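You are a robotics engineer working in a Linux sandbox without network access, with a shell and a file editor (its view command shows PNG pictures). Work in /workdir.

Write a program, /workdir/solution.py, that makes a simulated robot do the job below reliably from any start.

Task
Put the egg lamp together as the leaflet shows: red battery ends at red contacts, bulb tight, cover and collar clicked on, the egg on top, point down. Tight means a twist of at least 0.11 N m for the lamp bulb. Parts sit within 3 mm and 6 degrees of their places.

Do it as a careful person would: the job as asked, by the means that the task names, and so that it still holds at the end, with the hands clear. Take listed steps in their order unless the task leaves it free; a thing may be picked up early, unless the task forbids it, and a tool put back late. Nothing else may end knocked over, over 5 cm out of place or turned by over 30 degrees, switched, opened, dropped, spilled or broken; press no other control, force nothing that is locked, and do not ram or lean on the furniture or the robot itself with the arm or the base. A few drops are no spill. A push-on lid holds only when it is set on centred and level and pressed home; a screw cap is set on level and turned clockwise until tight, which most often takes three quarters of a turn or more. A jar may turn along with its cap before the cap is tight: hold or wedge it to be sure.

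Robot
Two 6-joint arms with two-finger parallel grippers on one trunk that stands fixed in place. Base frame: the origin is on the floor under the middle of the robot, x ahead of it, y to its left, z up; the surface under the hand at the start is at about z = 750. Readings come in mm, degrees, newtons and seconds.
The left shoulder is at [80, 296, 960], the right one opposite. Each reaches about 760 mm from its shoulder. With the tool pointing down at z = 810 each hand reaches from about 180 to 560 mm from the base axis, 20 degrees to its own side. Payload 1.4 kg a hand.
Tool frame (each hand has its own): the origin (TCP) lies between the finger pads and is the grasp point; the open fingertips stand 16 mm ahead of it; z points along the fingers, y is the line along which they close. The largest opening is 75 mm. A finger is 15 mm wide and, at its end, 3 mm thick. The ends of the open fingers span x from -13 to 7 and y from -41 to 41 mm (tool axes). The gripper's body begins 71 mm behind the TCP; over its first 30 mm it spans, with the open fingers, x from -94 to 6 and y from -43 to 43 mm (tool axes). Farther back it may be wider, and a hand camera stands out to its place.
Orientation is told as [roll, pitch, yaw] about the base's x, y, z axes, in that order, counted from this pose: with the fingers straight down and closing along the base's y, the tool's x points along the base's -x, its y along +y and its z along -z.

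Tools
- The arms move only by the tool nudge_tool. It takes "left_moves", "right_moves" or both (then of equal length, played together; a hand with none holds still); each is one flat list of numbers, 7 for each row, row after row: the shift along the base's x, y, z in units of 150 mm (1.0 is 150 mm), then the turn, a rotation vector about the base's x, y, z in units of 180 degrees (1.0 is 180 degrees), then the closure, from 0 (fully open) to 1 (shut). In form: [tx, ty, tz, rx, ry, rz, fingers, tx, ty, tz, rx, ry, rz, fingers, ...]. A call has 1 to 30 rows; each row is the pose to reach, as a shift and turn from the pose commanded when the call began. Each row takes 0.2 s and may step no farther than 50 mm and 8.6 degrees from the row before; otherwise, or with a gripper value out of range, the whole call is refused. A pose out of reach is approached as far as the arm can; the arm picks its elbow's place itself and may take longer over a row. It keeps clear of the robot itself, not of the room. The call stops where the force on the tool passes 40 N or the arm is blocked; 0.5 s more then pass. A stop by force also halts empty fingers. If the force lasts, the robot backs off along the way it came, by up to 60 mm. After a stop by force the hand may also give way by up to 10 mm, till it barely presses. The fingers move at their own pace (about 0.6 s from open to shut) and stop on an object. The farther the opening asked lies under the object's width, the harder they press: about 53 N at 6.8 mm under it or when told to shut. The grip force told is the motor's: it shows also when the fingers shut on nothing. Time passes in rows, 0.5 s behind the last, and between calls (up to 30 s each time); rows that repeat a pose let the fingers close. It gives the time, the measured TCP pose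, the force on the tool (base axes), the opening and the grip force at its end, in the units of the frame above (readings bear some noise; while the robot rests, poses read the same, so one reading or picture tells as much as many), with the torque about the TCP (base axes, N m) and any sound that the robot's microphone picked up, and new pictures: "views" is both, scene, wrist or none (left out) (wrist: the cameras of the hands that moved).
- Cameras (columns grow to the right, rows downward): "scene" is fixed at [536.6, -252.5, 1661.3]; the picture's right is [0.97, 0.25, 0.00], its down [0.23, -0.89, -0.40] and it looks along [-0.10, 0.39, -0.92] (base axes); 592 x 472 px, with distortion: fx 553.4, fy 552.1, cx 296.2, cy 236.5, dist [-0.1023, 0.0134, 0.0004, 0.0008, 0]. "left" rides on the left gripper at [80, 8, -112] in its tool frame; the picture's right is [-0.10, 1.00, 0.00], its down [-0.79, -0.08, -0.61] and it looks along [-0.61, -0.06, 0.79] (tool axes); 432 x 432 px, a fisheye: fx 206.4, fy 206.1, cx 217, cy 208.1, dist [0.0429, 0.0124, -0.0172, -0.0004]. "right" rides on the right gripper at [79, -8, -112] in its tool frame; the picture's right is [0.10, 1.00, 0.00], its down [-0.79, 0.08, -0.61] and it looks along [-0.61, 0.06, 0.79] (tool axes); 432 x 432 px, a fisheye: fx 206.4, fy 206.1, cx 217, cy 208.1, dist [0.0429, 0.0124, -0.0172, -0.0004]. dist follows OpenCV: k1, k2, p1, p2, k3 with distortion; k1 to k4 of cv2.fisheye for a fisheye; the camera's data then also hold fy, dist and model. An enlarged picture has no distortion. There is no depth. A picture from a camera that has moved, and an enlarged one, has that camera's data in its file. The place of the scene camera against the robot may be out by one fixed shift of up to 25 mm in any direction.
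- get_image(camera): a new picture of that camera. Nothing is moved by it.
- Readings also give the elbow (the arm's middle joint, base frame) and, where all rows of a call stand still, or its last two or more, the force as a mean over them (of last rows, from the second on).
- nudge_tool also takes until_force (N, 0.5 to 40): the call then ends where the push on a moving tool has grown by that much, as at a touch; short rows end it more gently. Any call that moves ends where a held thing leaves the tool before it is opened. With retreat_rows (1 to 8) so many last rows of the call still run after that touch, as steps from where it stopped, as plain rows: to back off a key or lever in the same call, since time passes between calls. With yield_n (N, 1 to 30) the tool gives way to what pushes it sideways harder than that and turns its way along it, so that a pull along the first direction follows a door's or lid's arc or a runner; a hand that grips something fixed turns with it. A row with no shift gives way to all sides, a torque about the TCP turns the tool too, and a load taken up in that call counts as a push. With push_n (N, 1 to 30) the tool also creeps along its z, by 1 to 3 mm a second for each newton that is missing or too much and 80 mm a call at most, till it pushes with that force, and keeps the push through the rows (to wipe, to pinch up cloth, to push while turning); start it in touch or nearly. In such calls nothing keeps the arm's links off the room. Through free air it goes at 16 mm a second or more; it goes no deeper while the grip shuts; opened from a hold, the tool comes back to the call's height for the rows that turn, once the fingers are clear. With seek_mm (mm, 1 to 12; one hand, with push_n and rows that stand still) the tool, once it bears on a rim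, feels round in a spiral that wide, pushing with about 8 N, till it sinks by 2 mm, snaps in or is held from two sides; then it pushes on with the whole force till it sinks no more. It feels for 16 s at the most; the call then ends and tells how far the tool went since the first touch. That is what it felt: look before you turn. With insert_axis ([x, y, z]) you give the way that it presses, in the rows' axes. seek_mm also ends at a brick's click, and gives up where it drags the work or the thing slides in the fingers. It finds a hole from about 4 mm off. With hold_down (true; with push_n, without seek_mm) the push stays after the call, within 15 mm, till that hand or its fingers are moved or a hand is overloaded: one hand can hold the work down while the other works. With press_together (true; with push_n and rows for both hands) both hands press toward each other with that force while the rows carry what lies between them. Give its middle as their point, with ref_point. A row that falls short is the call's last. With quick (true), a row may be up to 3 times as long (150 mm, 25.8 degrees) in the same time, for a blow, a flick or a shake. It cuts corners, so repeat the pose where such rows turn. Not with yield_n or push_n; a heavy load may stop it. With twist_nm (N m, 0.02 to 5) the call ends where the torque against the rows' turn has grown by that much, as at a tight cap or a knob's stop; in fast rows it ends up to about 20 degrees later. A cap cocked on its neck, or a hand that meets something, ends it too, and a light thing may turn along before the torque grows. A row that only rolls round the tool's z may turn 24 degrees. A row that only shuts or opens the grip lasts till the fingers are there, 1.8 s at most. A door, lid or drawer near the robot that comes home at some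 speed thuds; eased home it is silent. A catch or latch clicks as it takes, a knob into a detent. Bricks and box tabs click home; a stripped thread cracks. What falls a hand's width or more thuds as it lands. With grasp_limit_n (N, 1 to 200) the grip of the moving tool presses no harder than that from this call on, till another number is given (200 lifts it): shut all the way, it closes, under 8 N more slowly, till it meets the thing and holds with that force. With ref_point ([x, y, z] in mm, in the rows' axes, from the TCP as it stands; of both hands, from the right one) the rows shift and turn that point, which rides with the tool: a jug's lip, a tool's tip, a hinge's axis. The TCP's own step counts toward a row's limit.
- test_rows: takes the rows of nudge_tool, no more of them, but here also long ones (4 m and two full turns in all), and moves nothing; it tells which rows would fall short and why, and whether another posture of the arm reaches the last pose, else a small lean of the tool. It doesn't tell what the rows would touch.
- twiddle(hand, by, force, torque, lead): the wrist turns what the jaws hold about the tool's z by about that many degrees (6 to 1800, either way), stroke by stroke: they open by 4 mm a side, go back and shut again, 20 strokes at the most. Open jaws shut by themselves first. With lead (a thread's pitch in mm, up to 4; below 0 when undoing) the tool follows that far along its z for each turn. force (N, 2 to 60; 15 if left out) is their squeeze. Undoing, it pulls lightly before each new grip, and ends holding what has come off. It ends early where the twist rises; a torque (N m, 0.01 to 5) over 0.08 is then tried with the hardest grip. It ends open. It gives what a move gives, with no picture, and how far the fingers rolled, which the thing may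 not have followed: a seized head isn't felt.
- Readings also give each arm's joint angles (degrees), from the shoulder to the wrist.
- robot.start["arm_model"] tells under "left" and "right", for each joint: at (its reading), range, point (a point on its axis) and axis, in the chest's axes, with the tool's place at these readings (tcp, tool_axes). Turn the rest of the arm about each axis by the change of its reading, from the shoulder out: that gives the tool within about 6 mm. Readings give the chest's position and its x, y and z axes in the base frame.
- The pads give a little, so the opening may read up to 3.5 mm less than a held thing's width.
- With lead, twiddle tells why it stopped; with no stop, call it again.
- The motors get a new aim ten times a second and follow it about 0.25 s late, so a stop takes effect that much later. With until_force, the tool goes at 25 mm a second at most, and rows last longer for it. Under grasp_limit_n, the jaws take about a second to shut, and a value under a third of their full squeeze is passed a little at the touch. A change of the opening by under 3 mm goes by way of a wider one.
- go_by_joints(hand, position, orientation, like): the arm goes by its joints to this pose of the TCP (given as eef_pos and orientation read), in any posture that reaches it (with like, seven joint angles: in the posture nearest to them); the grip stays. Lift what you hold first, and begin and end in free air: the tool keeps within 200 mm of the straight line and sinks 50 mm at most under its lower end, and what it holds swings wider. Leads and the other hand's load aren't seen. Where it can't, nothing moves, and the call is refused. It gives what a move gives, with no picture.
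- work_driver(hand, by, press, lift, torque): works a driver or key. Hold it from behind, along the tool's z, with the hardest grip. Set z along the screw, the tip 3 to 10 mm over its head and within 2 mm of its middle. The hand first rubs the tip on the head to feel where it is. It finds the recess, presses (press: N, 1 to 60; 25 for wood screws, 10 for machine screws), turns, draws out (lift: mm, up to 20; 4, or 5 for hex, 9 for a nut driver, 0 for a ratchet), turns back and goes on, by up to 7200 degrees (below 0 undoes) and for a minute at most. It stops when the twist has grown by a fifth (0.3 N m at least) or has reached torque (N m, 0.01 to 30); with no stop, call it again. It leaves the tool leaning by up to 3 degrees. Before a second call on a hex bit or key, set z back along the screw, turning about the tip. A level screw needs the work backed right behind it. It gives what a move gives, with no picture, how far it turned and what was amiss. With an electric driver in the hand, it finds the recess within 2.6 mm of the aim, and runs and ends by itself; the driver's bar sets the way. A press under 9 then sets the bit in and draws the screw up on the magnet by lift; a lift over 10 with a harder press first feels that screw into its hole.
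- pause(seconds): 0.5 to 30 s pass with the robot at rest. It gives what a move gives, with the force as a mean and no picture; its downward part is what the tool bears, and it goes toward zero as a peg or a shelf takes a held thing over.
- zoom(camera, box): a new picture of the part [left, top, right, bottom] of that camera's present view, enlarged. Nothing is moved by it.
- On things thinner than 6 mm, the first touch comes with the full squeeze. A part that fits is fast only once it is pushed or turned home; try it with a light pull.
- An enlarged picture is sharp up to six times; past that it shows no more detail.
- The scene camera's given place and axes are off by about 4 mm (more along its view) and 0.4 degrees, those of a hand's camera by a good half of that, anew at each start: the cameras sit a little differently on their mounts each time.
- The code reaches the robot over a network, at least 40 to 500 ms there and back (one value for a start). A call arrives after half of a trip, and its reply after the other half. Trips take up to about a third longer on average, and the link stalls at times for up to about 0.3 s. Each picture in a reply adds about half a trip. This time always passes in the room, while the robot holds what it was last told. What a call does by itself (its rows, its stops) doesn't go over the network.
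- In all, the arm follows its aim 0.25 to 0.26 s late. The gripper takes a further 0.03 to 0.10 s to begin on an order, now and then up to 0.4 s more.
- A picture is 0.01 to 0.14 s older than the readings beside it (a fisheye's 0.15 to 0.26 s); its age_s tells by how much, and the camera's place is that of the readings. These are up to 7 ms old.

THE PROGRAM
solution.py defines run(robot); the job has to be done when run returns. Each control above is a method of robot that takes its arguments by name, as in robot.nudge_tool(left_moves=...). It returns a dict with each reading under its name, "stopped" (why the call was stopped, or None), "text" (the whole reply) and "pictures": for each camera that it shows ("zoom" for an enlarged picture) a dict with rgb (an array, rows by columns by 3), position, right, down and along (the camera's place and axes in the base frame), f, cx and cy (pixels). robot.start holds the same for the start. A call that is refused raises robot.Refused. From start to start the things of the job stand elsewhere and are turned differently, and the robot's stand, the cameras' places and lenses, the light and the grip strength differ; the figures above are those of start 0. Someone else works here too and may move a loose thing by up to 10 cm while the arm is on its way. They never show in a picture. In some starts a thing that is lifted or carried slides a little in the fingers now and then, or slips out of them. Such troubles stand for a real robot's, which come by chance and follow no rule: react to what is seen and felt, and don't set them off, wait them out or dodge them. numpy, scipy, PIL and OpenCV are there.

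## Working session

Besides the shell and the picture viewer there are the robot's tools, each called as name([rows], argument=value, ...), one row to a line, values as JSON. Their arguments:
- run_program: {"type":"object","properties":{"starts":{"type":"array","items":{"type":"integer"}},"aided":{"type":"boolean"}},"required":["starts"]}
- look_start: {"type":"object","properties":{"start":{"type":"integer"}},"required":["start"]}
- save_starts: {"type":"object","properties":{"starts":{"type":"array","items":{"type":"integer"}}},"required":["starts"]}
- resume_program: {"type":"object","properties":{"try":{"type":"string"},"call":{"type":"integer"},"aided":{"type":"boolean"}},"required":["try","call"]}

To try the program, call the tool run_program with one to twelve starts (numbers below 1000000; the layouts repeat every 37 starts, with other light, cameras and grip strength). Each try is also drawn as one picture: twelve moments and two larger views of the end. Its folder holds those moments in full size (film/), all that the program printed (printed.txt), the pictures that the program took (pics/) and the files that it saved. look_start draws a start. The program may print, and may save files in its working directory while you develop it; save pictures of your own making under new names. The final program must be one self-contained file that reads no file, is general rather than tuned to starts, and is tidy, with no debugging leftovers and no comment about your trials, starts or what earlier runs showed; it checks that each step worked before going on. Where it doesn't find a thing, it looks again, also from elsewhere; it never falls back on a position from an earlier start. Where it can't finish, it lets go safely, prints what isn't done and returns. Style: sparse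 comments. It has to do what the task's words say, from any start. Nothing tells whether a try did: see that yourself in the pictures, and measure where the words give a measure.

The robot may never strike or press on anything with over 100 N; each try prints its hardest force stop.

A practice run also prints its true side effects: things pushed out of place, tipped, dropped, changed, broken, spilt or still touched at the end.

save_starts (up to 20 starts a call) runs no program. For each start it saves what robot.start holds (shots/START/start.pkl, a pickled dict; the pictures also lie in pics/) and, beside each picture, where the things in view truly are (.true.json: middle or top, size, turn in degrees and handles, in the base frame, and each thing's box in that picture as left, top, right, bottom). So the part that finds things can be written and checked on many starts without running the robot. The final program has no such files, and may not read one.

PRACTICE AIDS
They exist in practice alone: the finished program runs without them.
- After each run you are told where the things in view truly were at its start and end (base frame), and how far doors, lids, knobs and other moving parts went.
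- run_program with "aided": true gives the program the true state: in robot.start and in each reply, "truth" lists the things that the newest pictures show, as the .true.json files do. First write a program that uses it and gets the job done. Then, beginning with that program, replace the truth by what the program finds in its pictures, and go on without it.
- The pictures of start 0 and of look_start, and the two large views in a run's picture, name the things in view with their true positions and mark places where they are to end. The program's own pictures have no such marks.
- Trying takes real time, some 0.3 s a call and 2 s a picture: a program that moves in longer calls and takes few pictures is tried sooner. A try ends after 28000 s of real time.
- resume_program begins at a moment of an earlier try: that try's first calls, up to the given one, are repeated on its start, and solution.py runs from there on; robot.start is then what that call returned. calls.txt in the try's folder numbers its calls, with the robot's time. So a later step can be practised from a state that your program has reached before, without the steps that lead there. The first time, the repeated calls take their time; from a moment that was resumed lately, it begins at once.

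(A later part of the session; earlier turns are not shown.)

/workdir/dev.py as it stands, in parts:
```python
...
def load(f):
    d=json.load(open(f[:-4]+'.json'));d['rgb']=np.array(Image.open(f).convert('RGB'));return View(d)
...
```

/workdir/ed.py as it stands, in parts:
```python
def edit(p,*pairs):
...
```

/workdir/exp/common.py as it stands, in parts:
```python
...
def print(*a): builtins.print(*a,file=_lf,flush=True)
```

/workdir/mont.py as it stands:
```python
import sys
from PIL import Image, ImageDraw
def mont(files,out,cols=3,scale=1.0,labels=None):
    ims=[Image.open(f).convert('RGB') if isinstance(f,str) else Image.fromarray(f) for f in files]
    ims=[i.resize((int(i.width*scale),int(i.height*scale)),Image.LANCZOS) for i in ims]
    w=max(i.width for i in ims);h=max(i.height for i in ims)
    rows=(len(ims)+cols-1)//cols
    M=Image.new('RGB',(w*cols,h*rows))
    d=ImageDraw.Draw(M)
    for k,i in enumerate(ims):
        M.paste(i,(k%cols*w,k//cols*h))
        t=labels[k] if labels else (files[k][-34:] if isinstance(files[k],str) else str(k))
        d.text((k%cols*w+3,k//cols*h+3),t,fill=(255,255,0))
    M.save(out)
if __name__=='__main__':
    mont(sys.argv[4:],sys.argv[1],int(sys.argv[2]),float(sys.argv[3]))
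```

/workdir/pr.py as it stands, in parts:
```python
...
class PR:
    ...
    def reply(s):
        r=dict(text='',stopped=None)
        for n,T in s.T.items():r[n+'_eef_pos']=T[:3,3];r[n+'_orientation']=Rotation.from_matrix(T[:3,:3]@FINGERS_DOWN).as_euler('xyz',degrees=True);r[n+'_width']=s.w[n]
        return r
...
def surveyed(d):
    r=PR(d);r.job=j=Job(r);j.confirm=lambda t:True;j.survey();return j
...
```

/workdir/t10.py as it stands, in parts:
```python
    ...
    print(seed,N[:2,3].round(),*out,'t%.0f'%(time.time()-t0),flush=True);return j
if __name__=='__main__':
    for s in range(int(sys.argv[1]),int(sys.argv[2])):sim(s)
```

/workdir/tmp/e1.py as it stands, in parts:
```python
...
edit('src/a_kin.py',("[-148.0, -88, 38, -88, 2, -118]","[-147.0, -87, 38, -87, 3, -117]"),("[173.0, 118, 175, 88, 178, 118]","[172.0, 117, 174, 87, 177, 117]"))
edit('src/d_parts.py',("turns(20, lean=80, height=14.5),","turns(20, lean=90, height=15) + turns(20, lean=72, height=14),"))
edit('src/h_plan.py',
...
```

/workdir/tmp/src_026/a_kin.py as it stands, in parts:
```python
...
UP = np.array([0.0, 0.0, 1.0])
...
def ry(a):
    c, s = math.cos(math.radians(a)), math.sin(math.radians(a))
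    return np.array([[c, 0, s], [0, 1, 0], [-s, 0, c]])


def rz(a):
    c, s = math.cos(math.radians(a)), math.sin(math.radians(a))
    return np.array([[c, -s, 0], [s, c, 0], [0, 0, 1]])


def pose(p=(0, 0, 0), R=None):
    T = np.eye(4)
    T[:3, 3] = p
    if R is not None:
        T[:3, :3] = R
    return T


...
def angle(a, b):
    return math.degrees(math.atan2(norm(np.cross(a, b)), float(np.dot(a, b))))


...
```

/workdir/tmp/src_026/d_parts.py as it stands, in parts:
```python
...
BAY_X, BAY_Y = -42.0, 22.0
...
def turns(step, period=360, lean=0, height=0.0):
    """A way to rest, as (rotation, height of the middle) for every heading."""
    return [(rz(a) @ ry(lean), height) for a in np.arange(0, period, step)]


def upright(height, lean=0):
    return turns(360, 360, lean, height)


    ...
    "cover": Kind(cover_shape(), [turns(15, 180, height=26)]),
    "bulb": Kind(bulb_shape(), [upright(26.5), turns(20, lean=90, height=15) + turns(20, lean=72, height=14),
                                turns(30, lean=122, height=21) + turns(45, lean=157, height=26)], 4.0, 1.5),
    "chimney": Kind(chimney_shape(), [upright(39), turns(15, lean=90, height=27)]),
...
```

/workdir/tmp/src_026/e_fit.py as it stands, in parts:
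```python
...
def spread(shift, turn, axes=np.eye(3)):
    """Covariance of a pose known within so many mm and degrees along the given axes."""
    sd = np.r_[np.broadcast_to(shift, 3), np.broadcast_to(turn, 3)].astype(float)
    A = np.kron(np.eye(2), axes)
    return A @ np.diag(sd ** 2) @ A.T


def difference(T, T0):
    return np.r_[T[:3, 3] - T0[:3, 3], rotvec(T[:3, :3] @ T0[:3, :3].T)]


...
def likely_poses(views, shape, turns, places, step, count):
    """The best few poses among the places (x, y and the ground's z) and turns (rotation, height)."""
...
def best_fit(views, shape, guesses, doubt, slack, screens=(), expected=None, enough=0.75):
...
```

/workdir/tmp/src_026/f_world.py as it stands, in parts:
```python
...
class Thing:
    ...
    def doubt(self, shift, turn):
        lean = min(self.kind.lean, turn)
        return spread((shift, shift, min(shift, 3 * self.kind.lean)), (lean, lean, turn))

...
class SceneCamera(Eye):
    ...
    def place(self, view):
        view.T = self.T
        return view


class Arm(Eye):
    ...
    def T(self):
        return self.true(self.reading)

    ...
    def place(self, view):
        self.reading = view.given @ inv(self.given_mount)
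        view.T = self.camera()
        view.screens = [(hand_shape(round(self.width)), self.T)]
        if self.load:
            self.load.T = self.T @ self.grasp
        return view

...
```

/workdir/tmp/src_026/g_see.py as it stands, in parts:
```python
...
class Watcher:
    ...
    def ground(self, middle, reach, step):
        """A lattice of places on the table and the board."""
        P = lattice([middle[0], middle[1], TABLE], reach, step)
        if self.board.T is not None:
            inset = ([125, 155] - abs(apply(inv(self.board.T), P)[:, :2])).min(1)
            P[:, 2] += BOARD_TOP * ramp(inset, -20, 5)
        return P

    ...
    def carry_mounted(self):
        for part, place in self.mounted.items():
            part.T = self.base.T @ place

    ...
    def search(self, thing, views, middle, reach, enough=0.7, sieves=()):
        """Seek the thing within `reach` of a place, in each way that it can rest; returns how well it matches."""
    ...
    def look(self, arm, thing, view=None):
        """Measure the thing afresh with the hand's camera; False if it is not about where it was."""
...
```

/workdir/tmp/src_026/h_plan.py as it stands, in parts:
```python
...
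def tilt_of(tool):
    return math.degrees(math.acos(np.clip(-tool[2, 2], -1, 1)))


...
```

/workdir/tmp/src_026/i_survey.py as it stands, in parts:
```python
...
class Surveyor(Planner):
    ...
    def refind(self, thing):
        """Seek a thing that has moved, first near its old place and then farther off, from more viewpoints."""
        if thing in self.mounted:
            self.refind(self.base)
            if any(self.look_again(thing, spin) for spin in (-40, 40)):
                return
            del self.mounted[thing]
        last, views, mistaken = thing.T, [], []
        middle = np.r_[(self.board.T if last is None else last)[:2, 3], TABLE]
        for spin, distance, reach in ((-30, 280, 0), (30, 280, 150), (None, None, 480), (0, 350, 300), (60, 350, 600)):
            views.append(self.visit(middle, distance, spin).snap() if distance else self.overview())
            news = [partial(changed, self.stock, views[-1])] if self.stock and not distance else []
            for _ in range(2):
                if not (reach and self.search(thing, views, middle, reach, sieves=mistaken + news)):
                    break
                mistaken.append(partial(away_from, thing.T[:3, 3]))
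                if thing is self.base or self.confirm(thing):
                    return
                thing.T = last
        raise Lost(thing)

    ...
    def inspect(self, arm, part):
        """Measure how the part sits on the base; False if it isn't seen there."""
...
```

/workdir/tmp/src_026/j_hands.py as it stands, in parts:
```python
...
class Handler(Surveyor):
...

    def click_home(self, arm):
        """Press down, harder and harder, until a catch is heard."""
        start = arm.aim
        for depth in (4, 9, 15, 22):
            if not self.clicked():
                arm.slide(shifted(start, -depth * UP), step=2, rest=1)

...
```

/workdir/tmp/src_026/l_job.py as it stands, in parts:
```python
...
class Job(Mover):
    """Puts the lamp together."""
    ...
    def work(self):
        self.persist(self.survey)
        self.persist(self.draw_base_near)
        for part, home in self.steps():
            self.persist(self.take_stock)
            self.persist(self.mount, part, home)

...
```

View /workdir/tmp/a.png

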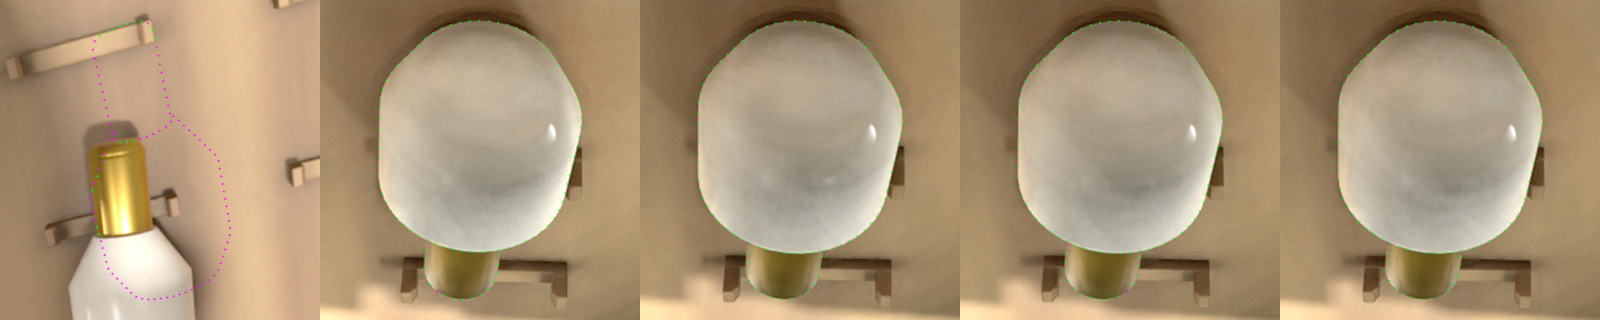

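```bash
cd /workdir && cat src/f_world.py; cat exp/harness.py exp/e8.py
```

```text
# ---------------------------------------------------------------- what is believed about things, cameras and arms

class Trouble(Exception):
    """A step went wrong in a way that another attempt may mend."""

    def __init__(self, text, *to_seek):
        super().__init__(text)
        self.to_seek = list(to_seek)


class Lost(Trouble):
    def __init__(self, thing):
        super().__init__("the %s is not to be found" % thing.name, thing)


def carry(point, pivot):
    """How a small shift and turn about `pivot` move a pose at `point`."""
    A = np.eye(6)
    A[:3, 3:] = np.cross(np.eye(3), point - pivot).T * math.pi / 180
    return A


class Belief:
    """One Kalman filter over the things' poses and the errors of the arms and the scene camera."""

    FIT_ERROR = spread(0.25, 0.2)

    def __init__(self):
        self.slots, self.P = {}, np.zeros((0, 0))

    def blend(self, slot, share, doubt):
        """Keep a share of what is known about a slot and add new doubt."""
        self.P[slot] *= share
        self.P[:, slot] *= share
        self.P[slot, slot] += doubt

    def reset(self, member, doubt):
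        if member not in self.slots:
            self.slots[member] = slice(len(self.P), len(self.P) + len(doubt))
            self.P = linalg.block_diag(self.P, doubt)
        self.blend(self.slots[member], 0.0, doubt)

    def relative(self, thing, eye):
        """How the state bears on the thing's pose as that eye sees it, and how unsure that pose is."""
        J = np.zeros((6, len(self.P)))
        J[:, self.slots[thing]] = np.eye(6)
        J[:, self.slots[eye]] = -eye.lever(thing.T[:3, 3])
        return J, J @ self.P @ J.T + self.FIT_ERROR

    def update(self, thing, eye, fit):
        J, doubt = self.relative(thing, eye)
        K = np.linalg.solve(doubt, J @ self.P).T
        self.P -= K @ (doubt - np.linalg.inv(np.linalg.inv(doubt) + fit.information)) @ K.T
        self.P = (self.P + self.P.T) / 2
        seen = inv(eye.camera()) @ fit.T
        for _ in range(3 if norm(difference(fit.T, thing.T)) > 5 else 1):
            step = K @ difference(eye.camera() @ seen, thing.T)
            for member, slot in self.slots.items():
                member.absorb(step[slot])


class Thing:
    def __init__(self, name):
        self.name, self.kind, self.shape = name, KINDS[name], KINDS[name].shape
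        self.T, self.taken_from = None, []

    def absorb(self, step):
        if self.T is not None:
            self.T = stepped(self.T, step)

    def doubt(self, shift, turn):
        lean = min(self.kind.lean, turn)
        return spread((shift, shift, min(shift, 3 * self.kind.lean)), (lean, lean, turn))

    def skin(self):
        return apply(self.T, self.shape.skin)


class Eye:
    """A camera whose pictures are given the pose that it is believed to have."""

    def __init__(self, robot, name):
        self.robot, self.name = robot, name
        self.lens = View(robot.start["pictures"][name])

    def snap(self):
        return self.place(View(self.robot.get_image(camera=self.name)["pictures"][self.name]))

    def zoom(self, points):
        self.lens.T = self.camera()
        u = np.clip(self.lens.project(points), 0, self.lens.size)
        half = int(np.clip(np.ptp(u, axis=0).max() / 2 + 12, 38, 135))
        x, y = np.clip((u.min(0) + u.max(0)) / 2, half, self.lens.size - half).astype(int).tolist()
        reply = self.robot.zoom(camera=self.name, box=[x - half, y - half, x + half, y + half])
        return self.place(View(reply["pictures"]["zoom"]))


class SceneCamera(Eye):
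    def __init__(self, robot):
        super().__init__(robot, "scene")
        self.T = self.lens.T

    def camera(self):
        return self.T

    def absorb(self, step):
        self.T = stepped(self.T, step)

    def lever(self, point):
        return carry(point, self.T[:3, 3])

    def place(self, view):
        view.T = self.T
        return view


class Arm(Eye):
    """An arm driven by true tool poses; `errors` holds its joint offsets, its shift and its present play."""

    PLAY = spread(1.2, 0.25)
    UNKNOWN = linalg.block_diag(np.diag(np.array([2.0, 4, 5, 5, 3, 4, 25, 25, 25]) ** 2), PLAY)

    def __init__(self, robot, name, sounds):
        super().__init__(robot, name)
        self.errors, self.sounds = np.zeros(15), sounds
        self.load, self.grip, self.grasp, self.opening = None, None, None, 75.0
        self.picked_at = None
        self.note(robot.start)
        self.command = self.reading
        self.given_mount = inv(self.reading) @ self.lens.T
        self.mount = self.given_mount
        self.last_seen_from = self.T

    def note(self, reply):
        R = Rotation.from_euler("xyz", reply[self.name + "_orientation"], degrees=True).as_matrix()
        self.reading = pose(reply[self.name + "_eef_pos"], R @ FINGERS_DOWN)
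        self.width = reply[self.name + "_width"]
        self.sounds += reply["text"].partition("heard:")[2].partition("\n")[0].replace(",", " ").split()
        return reply

    def true(self, reading):
        T = forward(self.name, inverse(self.name, reading) + self.errors[:6])
        return stepped(shifted(T, self.errors[6:9]), self.errors[9:])

    def joints_for(self, T):
        return inverse(self.name, shifted(stepped(T, -self.errors[9:]), -self.errors[6:9])) - self.errors[:6]

    def room(self, T):
        """About the degrees left to the nearest joint limit, or the mm left to the robot's body."""
        q = self.joints_for(T)
        room = min(((q - JOINT_MIN) * (1, 1, 2, 1, 1, 1)).min(), (JOINT_MAX - q).min())
        if T[0, 3] < 370:
            room = min(room, TRUNK.distance(apply(T, hand_shape(45, True).skin[::5]) - self.errors[6:9]).min())
        return room

    @property
    def T(self):
        return self.true(self.reading)

    @property
    def aim(self):
        return self.true(self.command)

    def camera(self):
        return self.T @ self.mount

    def absorb(self, step):
        self.errors += step

    def lever(self, point):
        points, axes, T = chain(self.name, inverse(self.name, self.reading) + self.errors[:6])
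        point = point - self.errors[6:9]
        joints = np.c_[np.cross(axes, point - points) * math.pi / 180, axes].T
        return np.c_[joints, np.eye(6)[:, :3], carry(point, T[:3, 3])]

    def place(self, view):
        self.reading = view.given @ inv(self.given_mount)
        view.T = self.camera()
        view.screens = [(hand_shape(round(self.width)), self.T)]
        if self.load:
            self.load.T = self.T @ self.grasp
        return view

    def reading_for(self, q):
        """The pose for these joints, drawn in where the elbow would be too straight."""
        q = q + max(0.0, JOINT_MIN[2] - 8 - q[2]) * np.array([0, -0.5, 1, -0.5, 0, 0])
        return forward(self.name, np.clip(q, JOINT_MIN - (0, 0, 8, 0, 0, 0), JOINT_MAX))

    def play(self, readings, rest=0, may_stop=False, **options):
        """Send poses, as the motors are to read them, then `rest` rows that stand still."""
        todo = list(readings) + readings[-1:] * rest
        while todo:
            now, todo = todo[:30], todo[30:]
            rows = [np.r_[difference(T, self.command) / np.repeat([150, 180], 3), 1 - self.opening / 75] for T in now]
            try:
                reply = self.note(self.robot.nudge_tool(**{self.name + "_moves": np.ravel(rows).tolist()}, **options))
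            except self.robot.Refused as refusal:
                raise Trouble(str(refusal))
            short = "out of reach" in reply["text"]
            self.command = self.reading if reply["stopped"] or short else now[-1]
            if short:
                raise Trouble("the %s arm falls short" % self.name)
            if reply["stopped"] and not may_stop:
                raise Trouble(reply["stopped"])
            if reply["stopped"]:
                break
        return reply

    def slide(self, *way, step=8.0, **options):
        """Move the tool along straight lines, `step` mm to a row."""
        poses = [self.aim]
        for B in way:
            A = poses[-1]
            d = difference(B, A)
            n = 1 + int(max(norm(d[:3]) / step, norm(d[3:]) / min(0.6 * step, 7)))
            poses += [between(A, B, (i + 1) / n) for i in range(n)]
        return self.play([self.reading_for(self.joints_for(T)) for T in poses[1:]], **options)

    def swing(self, A, B, step):
        """Readings along the straight way in joint space between two tool poses, eased at both ends."""
        a, b = self.joints_for(A), self.joints_for(B)
        probes = [forward(self.name, q) for q in np.linspace(a, b, 7)]
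        d = np.array([difference(Q, P) for P, Q in zip(probes, probes[1:])]) * 6
        shift, turn = np.linalg.norm(d.reshape(-1, 2, 3), axis=2).max(0)
        n = max(shift / step, turn / min(0.5 * step, 7.5))
        pace = np.convolve(np.ones(1 + int(n)), np.ones(1 if n < 0.3 else 3))
        return [self.reading_for(a + t * (b - a)) for t in np.cumsum(pace) / pace.sum()]

    def realign(self):
        """After a stop the commanded pose is not known well: in free air, set it anew."""
        angles = Rotation.from_matrix(self.reading[:3, :3] @ FINGERS_DOWN).as_euler("xyz", degrees=True)
        posture = np.insert(inverse(self.name, self.reading), 2, 0)
        self.command = self.reading
        try:
            self.note(self.robot.go_by_joints(hand=self.name, position=self.command[:3, 3].tolist(),
                                              orientation=angles.tolist(), like=posture.tolist()))
        except self.robot.Refused:
            pass

    def relax(self):
        """Take the strain out of the arm by aiming at where it is."""
        strain = norm(difference(self.command, self.reading))
        if strain > 2:
            self.play([between(self.command, self.reading, t) for t in np.linspace(0, 1, 4 + int(strain / 8))[1:]], 1)

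    def holding(self):
        return max(0.8, self.grip.width - 6) < self.width

    def open(self, width):
        self.load, self.opening = None, min(width, 75.0)
        self.play([self.command], 2)

    def close(self, force):
        self.opening = 0.0
        self.play([self.command], 3, grasp_limit_n=force)


import pickle, time, builtins, traceback
np.set_printoptions(precision=1,suppress=True,linewidth=220)
_lf=open(globals().get('OUT','out.txt'),'w');_t0=time.time();DRAW=globals().get('DRAW')
def wrap(a,period=360.0):return (a+period/2)%period-period/2
def log(*a): builtins.print(*a,file=_lf,flush=True)
class Rec:
    def __init__(s,robot):
        global RB;RB=s
        s.robot=robot;s.log=[];s.Refused=robot.Refused;s.start=robot.start;s.truth={};s.n=-1;s.job=None
        s.add('start',{},robot.start);s.board=s.truth.get('board')
    def add(s,name,kw,r):
        s.n+=1
        d={k:v for k,v in r.items() if k!='pictures'}
        d['pictures']={c:{k:(v if k!='rgb' else cv2.imencode('.png',np.asarray(v,np.uint8))[1]) for k,v in p.items()} for c,p in r.get('pictures',{}).items()}
        if DRAW is None:
            with open('log.pkl','ab') as f:pickle.dump((name,kw,d),f)
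        new={}
        for t in r.get('truth') or []: new.setdefault({'white duck egg':'egg','boiled egg':'x'}.get(t['name'],t['name'].split()[-1]),[]).append(t)
        if r.get('pictures'): s.truth.update(new)
    def __getattr__(s,name):
        def f(**kw):
            r=getattr(s.robot,name)(**kw);s.add(name,kw,r)
            if name in('twiddle','pause'): log(s.n,name,kw,extra(r))
            return r
        return f
def extra(r):
    return ' | '.join(l for l in r['text'].split('\n') if not l.startswith(('left_','right_','chest','clock','left joints','right joints')) and l.strip())
def told(th,T=None):
    "believed minus true centre, true tilt and yaw"
    J=RB.job;T=th.T if T is None else T
    if not RB.board or th.name not in RB.truth or T is None or J.board.T is None:return ''
    b=RB.board[0];A=pose(b['centre'][:2]+[750],rz(b['yaw']))@inv(J.board.T);T=A@T
    p=T[:3,3]+UP*{'base':24.5,'board':15,'scale':9}.get(th.name,0);t=min(RB.truth[th.name],key=lambda t:norm(p-t['centre']))
    return f"|err {p-t['centre']} tilt {angle(T[:3,2],UP):.1f} true {t['centre']} t{t['tilt']} y{t['yaw']}"
def patch(cls,name,after):
    old=getattr(cls,name)
    def f(*a,**k):
        r=old(*a,**k);after(r,*a,**k);return r
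    setattr(cls,name,f)
_refine=refine;FITS=[]
def refine(views,shape,T,doubt,slack,screens=(),expected=None):
    f=_refine(views,shape,T,doubt,slack,screens,expected);FITS.append((f,views,shape,screens,T if expected is None else expected,[(v.T,v.screens) for v in views]));return f
def fits(tag):
    if not FITS:return 'nofit'
    f,views,shape,screens,T,st=max(FITS,key=lambda f:f[0].score);sc=sorted((round(g[0].score,2) for g in FITS),reverse=True)[:3];FITS.clear()
    if DRAW is None and len(views)==1 and tag.split()[0] in('sight','load'):
        names={id(k.shape):n for n,k in KINDS.items()};J=RB.job;arm=min((J.left,J.right),key=lambda a:norm(a.camera()[:3,3]-st[0][0][:3,3]));mem=getattr(shape,'members',[(shape,0)])
        with open('fits.pkl','ab') as o:pickle.dump(dict(n=RB.n,tag=tag+f' {f.score:.2f}',name=names[id(mem[0][0])],members=[(names[id(s)],X) for s,X in mem[1:]],T=f.T,prior=T,cam=st[0][0],hand=(arm.width,st[0][1][0][1]) if st[0][1] else None,arm=arm.name,screens=[(names[id(s)],X) for s,X in screens]),o)
    if DRAW: DRAW(RB.n,tag+f' {f.score:.2f}',views,st,shape,f.T,screens)
    return f'{sc} d{difference(f.T,T)}'
def on_play(r,arm,readings,rest=0,may_stop=False,**k):
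    log(RB.n,f"t{r['clock']:.0f}/{time.time()-_t0:.0f}",arm.name[0],len(readings),'at',arm.T[:3,3],'q',arm.joints_for(arm.T).round().astype(int),'lag',difference(arm.reading,readings[-1]),'F',r[arm.name+'_wrist_force'],'w',arm.width,r[arm.name+'_gripper_force'],k or '',extra(r)[:300])
patch(Arm,'play',on_play)
patch(Watcher,'sight',lambda r,s,eye,view,th,*a,**k:log('  ',RB.n,'sight',eye.name,th.name,r,fits('sight '+th.name),told(th)))
patch(Watcher,'search',lambda r,s,th,*a,**k:log('  ',RB.n,'search',th.name,r,fits('search '+th.name),told(th)))
patch(Watcher,'look_at_load',lambda r,s,arm,*a,**k:log('  ',RB.n,'load',r,fits('load'),'in hand',arm.grasp[:3,3],(arm.grasp[:3,2]*57.3),told(arm.load) if arm.load else ''))
patch(Watcher,'align_fingers',lambda r,s,arm,*a:log('  ',RB.n,'fingers',arm.name,r,fits('fingers')))
patch(Watcher,'find_table_edge',lambda r,s,*a:log('  ',RB.n,'edge',fits('edge'),yaw_of(s.table_edge),s.table_edge[:2,3].sum()))
patch(Watcher,'register',lambda r,s,arm,v:log('  ',RB.n,'register',r,fits('reg'),arm.errors))
def before(cls,name,g):
    old=getattr(cls,name)
    def f(*a,**k):g(*a,**k);return old(*a,**k)
    setattr(cls,name,f)
before(Handler,'take',lambda s,arm,th,g,st:log('  ',RB.n,'TAKE',th.name,arm.name,g.width,'cost %.1f'%st.cost,'lean',round(tilt_of(st.hold)),'tilt',round(tilt_of(th.T@st.hold)),st.opening))
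before(Job,'recover',lambda s,t:log('  ',RB.n,'TROUBLE',t))
patch(Handler,'set_down',lambda r,s,arm,sup,place,*a,**k:log('  ',RB.n,'SET',arm.load.name,'at',(inv(sup.T)@arm.T@arm.grasp)[:3,3],'want',place[:3,3]))
patch(Surveyor,'inspect',lambda r,s,arm,part,*a,**k:log('  ',RB.n,'CHECK',part.name,s.mounted[part][:3,3],s.mounted[part][:3,2]*57.3,'TRUE',truerel(part)))
patch(Mover,'base_way',lambda r,s,*a:log('   way',round(r[0],1),r[1] and (r[1][-1][:2,3],round(yaw_of(r[1][0])),round(yaw_of(r[1][-1])))))
before(Surveyor,'refind',lambda s,th:log('  ',RB.n,'REFIND',th.name,fits('stock'),told(th)))
patch(Surveyor,'take_stock',lambda r,s:(log('  ',RB.n,'stock',[round(f[0].score,2) for f in FITS]),FITS.clear()))
patch(Handler,'longest_stroke',lambda r,s,*a:log('   stroke',r[1]))
before(Handler,'sink',lambda s,*a:setattr(s,'n0',RB.n))
patch(Handler,'sink',lambda r,s,arm,g,w:RB.n-s.n0>1 and log('  ',RB.n,'RUB',arm.load.name,w,r,RB.n-s.n0-1))
def truerel(th):
    if 'base' not in RB.truth or th.name not in RB.truth:return ''
    b=RB.truth['base'][0];B=inv(pose(b['centre'][:2]+[750],rz(b['yaw'])))
    return [(apply(B,t['centre']).round(1).tolist(),t['tilt'],wrap(t['yaw']-b['yaw'])) for t in RB.truth[th.name] if norm(apply(B,t['centre']))<200]
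def members(j): return [j.scene,j.left,j.right,j.board,j.base,j.scale]+j.parts
def checkpoint(j,tag):
    M=members(j);ix=M.index
    st=dict(P=j.belief.P,slots={ix(m):v for m,v in j.belief.slots.items()},mounted={ix(m):v for m,v in j.mounted.items()},
        fixed=[ix(m) for m in j.fixed],job={k:v for k,v in vars(j).items() if k in('redness','table_edge','workplace')},board=RB.board,
        lens={c:{**{k:v for k,v in p.items() if k!='rgb'},'shape':np.shape(p['rgb'])} for c,p in RB.first['pictures'].items()},
        M=[{k:v for k,v in vars(m).items() if k in('T','errors','opening','command','given_mount','mount','last_seen_from')} for m in M])
    log('CHECKPOINT',tag,RB.n)
    if DRAW is None:pickle.dump(st,open(f'state_{RB.n}.pkl','wb'))
def start_job(rb):
    "a fresh job, or the saved one when resuming"
    if 'STATE' not in globals():
        rb.first=rb.start;return Job(rb),False
    import base64,zlib
    st=pickle.loads(zlib.decompress(base64.b64decode(STATE)))
    rb.first=rb.start={**rb.start,'pictures':{c:{**p,'rgb':np.zeros(p['shape'],np.uint8)} for c,p in st['lens'].items()}};rb.board=st['board']
    j=Job(rb);M=members(j);j.belief.P=st['P'];j.belief.slots={M[i]:v for i,v in st['slots'].items()};j.mounted={M[i]:v for i,v in st['mounted'].items()}
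    vars(j).update(st['job']);j.fixed=[M[i] for i in st['fixed']]
    for m,d in zip(M,st['M']):vars(m).update(d)
    for arm in (j.left,j.right):
        if norm(difference(arm.command,arm.reading))>8: arm.opening=75.;arm.realign()
    return j,True
_init=Watcher.__init__
def _i(s,*a):RB.job=s;_init(s,*a)
Watcher.__init__=_i
_run=globals().get('run')
def run(robot):
    rb=Rec(robot)
    try: (globals().get('experiment') or _run)(rb)
    except Exception: log(traceback.format_exc());builtins.print(traceback.format_exc().split('\n')[-2][:150])
    log('END',RB.n,round(time.time()-_t0))
def experiment(robot):
    j,resumed=start_job(robot)
    try:
        if not resumed: j.persist(j.survey);checkpoint(j,'survey')
        j.persist(j.draw_base_near);checkpoint(j,'base')
        for part,home in j.steps():
            if part in j.fixed:continue
            j.persist(j.take_stock);j.persist(j.mount,part,home);checkpoint(j,part.name)
    except Trouble as t:
        log('FAILED',t);print('FAILED',t);j.persist(j.free_hands)
    j.persist(j.withdraw);j.scene.snap()
    for p in j.parts:log('FINAL',p.name,truerel(p))
```

```bash
cd /workdir && cat > tmp/t206b.py <<'E'
from pr import *
import copy
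d='runs/026_start206'
j=surveyed(d)
bulb=j.parts[-1]
for p in j.parts:
    if p.name in('battery','cover'): j.mounted[p]=pose((BAY_X,0,45))
j.carry_mounted()
for a,b in(('140','144'),('155','159'),('171','175')):
    v=j.left.place(load(f'{d}/pics/{a}_zoom.png'))
    bulb.T=pose((253,72,773),rz(-45)@ry(90))
    for rest in ([ (R,h) for R,h in bulb.kind.rests[1] if abs(angle(R[:,2],UP)-L)<1] for L in (72,90)):
        g=likely_poses([v],bulb.shape,rest,j.ground(bulb.T[:3,3],30,4),4,2)
        f=best_fit([v],bulb.shape,g,bulb.doubt(10,10)+spread(3,.3),4,enough=1)
        print('  rest',round(angle(rest[0][0][:,2],UP)),round(f.score,3),f.T[:3,3],round(angle(f.T[:3,2],UP)))
    j.search(bulb,[v],bulb.T[:3,3],30,enough=1)
    w=load(f'{d}/pics/{b}_zoom.png')
    arm=j.right
    arm.width=48;arm.place(w)
    print('look',j.look(arm,bulb,w),bulb.T[:3,3],round(angle(bulb.T[:3,2],UP)))
E
time ./py tmp/t206b.py 2>&1 | tail -22
```

```text
search base 0.77 (array([614.42, -78.78, 750.  ]), 0)
search scale 0.91 (array([ 702.52, -246.89,  750.  ]), 0)
search collar 0.79 (array([428.36,  12.34, 769.69]), 1)
search battery 0.75 (array([230.49,  81.17, 773.79]), 90)
search battery 0.76 (array([272.6 , 123.59, 774.17]), 90)
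search lens 0.72 (array([358.93,  90.83, 769.99]), 1)
search cover 0.75 (array([338.1 , 229.97, 785.44]), 1)
search chimney 0.73 (array([489.19,  72.6 , 796.07]), 1)
search egg 0.82 (array([356.1 , -18.54, 790.7 ]), 2)
search bulb 0.74 (array([279.88,  17.61, 784.81]), 1)
  rest 72 0.664 [249.46  59.18 772.94] 72
  rest 90 0.803 [249.42  59.2  772.7 ] 89
search bulb 0.8 (array([249.42,  59.2 , 772.7 ]), 89)
look True [245.    62.36 773.98] 90
  rest 72 0.654 [249.11  58.97 772.89] 72
  rest 90 0.801 [249.06  59.01 772.76] 89
search bulb 0.8 (array([249.06,  59.01, 772.76]), 89)
look True [245.16  61.67 773.76] 90
  rest 72 0.649 [249.37  59.47 772.86] 72
  rest 90 0.814 [249.33  59.5  772.5 ] 89
search bulb 0.81 (array([249.33,  59.5 , 772.5 ]), 89)
look True [245.82  61.36 773.57] 90
real	0m42.913s
user	0m41.708s
sys	0m0.877s
```

```bash
cd /workdir && cat > pr2.py <<'E'
"replay a clean run's pictures through the whole job, faking widths and sounds"
from pr import *
class PR2(PR):
    def nudge_tool(s,**k):
        super().nudge_tool(**k)
        for n in s.T:
            if n+'_moves' in k and s.w[n]<0.1: s.w[n]=s.width-1
        r=s.reply()
        if any(f.function=='click_home' for f in inspect.stack()): r['text']='heard: snap\n'
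        return r
    def go_by_joints(s,**k): return s.reply()
    def get_image(s,camera):
        s.last=os.path.basename(s.files[0]);r=super().get_image(camera);return r
def patch(cls,name,after):
    old=getattr(cls,name)
    def f(*a,**k):
        r=old(*a,**k);after(r,*a,**k);return r
    setattr(cls,name,f)
def before(cls,name,g):
    old=getattr(cls,name)
    def f(*a,**k):g(*a,**k);return old(*a,**k)
    setattr(cls,name,f)
import dev
_bf=dev.best_fit;LAST=[]
def bf(views,shape,guesses,doubt,*a,**k):
    f=_bf(views,shape,guesses,doubt,*a,**k);LAST[:]=[f,guesses[-1],doubt];return f
dev.best_fit=bf
def on_sight(r,s,eye,view,th,*a,**k):
    f,T,doubt=LAST;d=difference(f.T,T)
    print(R.last,'sight',eye.name,th.name,r,round(f.score,2),d,'maha',round(d@np.linalg.solve(doubt,d),1),'sd',np.sqrt(doubt.diagonal()),flush=True)
patch(Watcher,'sight',on_sight)
before(Handler,'take',lambda s,arm,th,g,st:(setattr(R,'width',g.width),print('TAKE',th.name,arm.name,g.width,round(st.cost,1),'lean',round(tilt_of(st.hold)),'tilt',round(tilt_of(th.T@st.hold)))))
before(Job,'recover',lambda s,t:print('TROUBLE',t))
R=PR2(sys.argv[1]);R.job=j=Job(R);R.width=40
if __name__=='__main__': j.work()
E
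timeout 560 ./py pr2.py runs/026_start206 > tmp/pr2.txt 2>&1; tail -n +24 tmp/pr2.txt | cut -c1-190 | tail -50
```

```text
159_zoom.png sight right bulb False 0.48 [-2.7   1.26  1.51  0.7   0.72  0.93] maha 0.9 sd [4.3  4.68 4.17 2.15 2.15 4.29]
TROUBLE the bulb is not to be found
search bulb 0.72 (array([253.72,  56.58, 771.  ]), 1)
search bulb 0.65 (array([248.85,  61.46, 771.24]), 72)
TAKE bulb right 30 1.7 lean 50 tilt 22
175_zoom.png sight right bulb False 0.46 [-2.66  0.6   1.61  0.53  0.58  1.15] maha 0.8 sd [4.3  4.68 4.17 2.15 2.15 4.29]
TROUBLE the bulb is not to be found
search bulb 0.8 (array([250.22,  60.84, 766.83]), 73)
search bulb 0.69 (array([248.62,  61.22, 771.24]), 72)
TAKE bulb right 30 1.7 lean 50 tilt 22
189_zoom.png sight right bulb True 0.5 [-2.64  0.81  1.61  0.57  0.67  1.8 ] maha 0.9 sd [4.3  4.68 4.17 2.15 2.15 4.29]
Traceback (most recent call last):
  File "/workdir/pr2.py", line 35, in <module>
    if __name__=='__main__': j.work()
                             ~~~~~~^^
  File "/workdir/src/l_job.py", line 216, in work
    self.persist(self.mount, part, home)
    ~~~~~~~~~~~~^^^^^^^^^^^^^^^^^^^^^^^^
  File "/workdir/src/l_job.py", line 206, in persist
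    return action(*arguments)
  File "/workdir/src/l_job.py", line 141, in mount
    arm, stand = self.fetch(part, home)
                 ~~~~~~~~~~^^^^^^^^^^^^
  File "/workdir/src/l_job.py", line 124, in fetch
    self.pick(part, direct)
    ~~~~~~~~~^^^^^^^^^^^^^^
  File "/workdir/src/j_hands.py", line 63, in pick
    self.take(arm, thing, way.grip, way.pick)
    ~~~~~~~~~^^^^^^^^^^^^^^^^^^^^^^^^^^^^^^^^
  File "/workdir/pr2.py", line 21, in f
    def f(*a,**k):g(*a,**k);return old(*a,**k)
                                   ~~~^^^^^^^^
  File "/workdir/src/j_hands.py", line 45, in take
    if self.look(arm, thing) and norm((thing.T @ stand.hold - T)[:3, 3]) > 1:
       ~~~~~~~~~^^^^^^^^^^^^
  File "/workdir/src/g_see.py", line 197, in look
    return self.sight(arm, arm.place(view) if view else arm.zoom(thing.skin()), thing)
                                                        ~~~~~~~~^^^^^^^^^^^^^^
  File "/workdir/src/f_world.py", line 96, in zoom
    reply = self.robot.zoom(camera=self.name, box=[x - half, y - half, x + half, y + half])
  File "/workdir/pr.py", line 23, in zoom
    def zoom(s,camera,box):return s.get_image('zoom')
                                  ~~~~~~~~~~~^^^^^^^^
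  File "/workdir/pr2.py", line 13, in get_image
    s.last=os.path.basename(s.files[0]);r=super().get_image(camera);return r
                                          ~~~~~~~~~~~~~~~~~^^^^^^^^
  File "/workdir/pr.py", line 22, in get_image
    def get_image(s,camera):f=s.files.pop(0);assert camera in f,f;return {'pictures':{camera:pic(f)}}
                                                    ^^^^^^^^^^^
AssertionError: runs/026_start206/pics/195_left.png
```

```bash
cd /workdir && cat > tmp/e.py <<'E'
from ed import edit
edit('src/d_parts.py',('''[upright(26.5), turns(20, lean=90, height=15) + turns(20, lean=72, height=14),
                                turns(30, lean=122''','''[upright(26.5), turns(20, lean=90, height=15), turns(20, lean=72, height=14),
                                turns(30, lean=122'''))
edit('src/f_world.py',('''        self.T, self.taken_from = None, []
''','''        self.T, self.taken_from, self.lean = None, [], self.kind.lean
'''),('''        lean = min(self.kind.lean, turn)
        return spread((shift, shift, min(shift, 3 * self.kind.lean)), (lean, lean, turn))''','''        lean = min(self.lean, turn)
        return spread((shift, shift, min(shift, 3 * self.lean)), (lean, lean, turn))'''))
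edit('src/i_survey.py',('''            del self.mounted[thing]
''','''            del self.mounted[thing]
        if thing in self.parts:
            thing.lean += 3  # it may have come to rest against something
'''))
E
./py tmp/e.py && grep -n "rests" src/*.py && timeout 560 ./py pr2.py runs/026_start206 > tmp/pr2.txt 2>&1; grep -A12 "^129_zoom" tmp/pr2.txt | cut -c1-190
```

```text
src/d_parts.py:105:Kind = namedtuple("Kind", "shape rests step lean", defaults=(5.0, 5.0))
src/g_see.py:134:        for guess in (T for rest in kind.rests for T in likely_poses(views, shape, rest, places, kind.step, 6)):
src/g_see.py:136:            rests = thing not in self.parts or abs(self.gap(apply(fit.T, thing.shape.skin), thing)) < 6
src/g_see.py:137:            best = fit if rests and fit.score > max(best.score, 0.48) else best
src/g_see.py:148:        guesses = likely_poses([view], kind.shape, kind.rests[0], self.ground(AHEAD, 450, kind.step), kind.step, 12)
src/i_survey.py:99:        """Make sure of a find, and of how the thing rests, in an enlarged picture."""
src/l_job.py:57:        for rest in part.kind.rests[part.name == "egg":2]:
129_zoom.png sight right bulb False 0.2 [-1.45 -1.7   4.87 -2.12  1.11 -0.02] maha 2.8 sd [4.24 4.45 4.15 2.15 2.15 4.29]
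TROUBLE the bulb is not to be found
search bulb 0.89 (array([249.35,  61.26, 767.87]), 88)
search bulb 0.79 (array([249.01,  61.03, 770.54]), 88)
TAKE bulb right 30 6.5 lean 60 tilt 30
144_zoom.png sight right bulb True 0.95 [-3.88  2.43  4.    1.48  1.1   0.38] maha 2.3 sd [4.3  4.68 4.16 4.29 4.29 4.29]
Traceback (most recent call last):
  File "/workdir/pr2.py", line 35, in <module>
    if __name__=='__main__': j.work()
                             ~~~~~~^^
  File "/workdir/src/l_job.py", line 216, in work
    self.persist(self.mount, part, home)
    ~~~~~~~~~~~~^^^^^^^^^^^^^^^^^^^^^^^^
```

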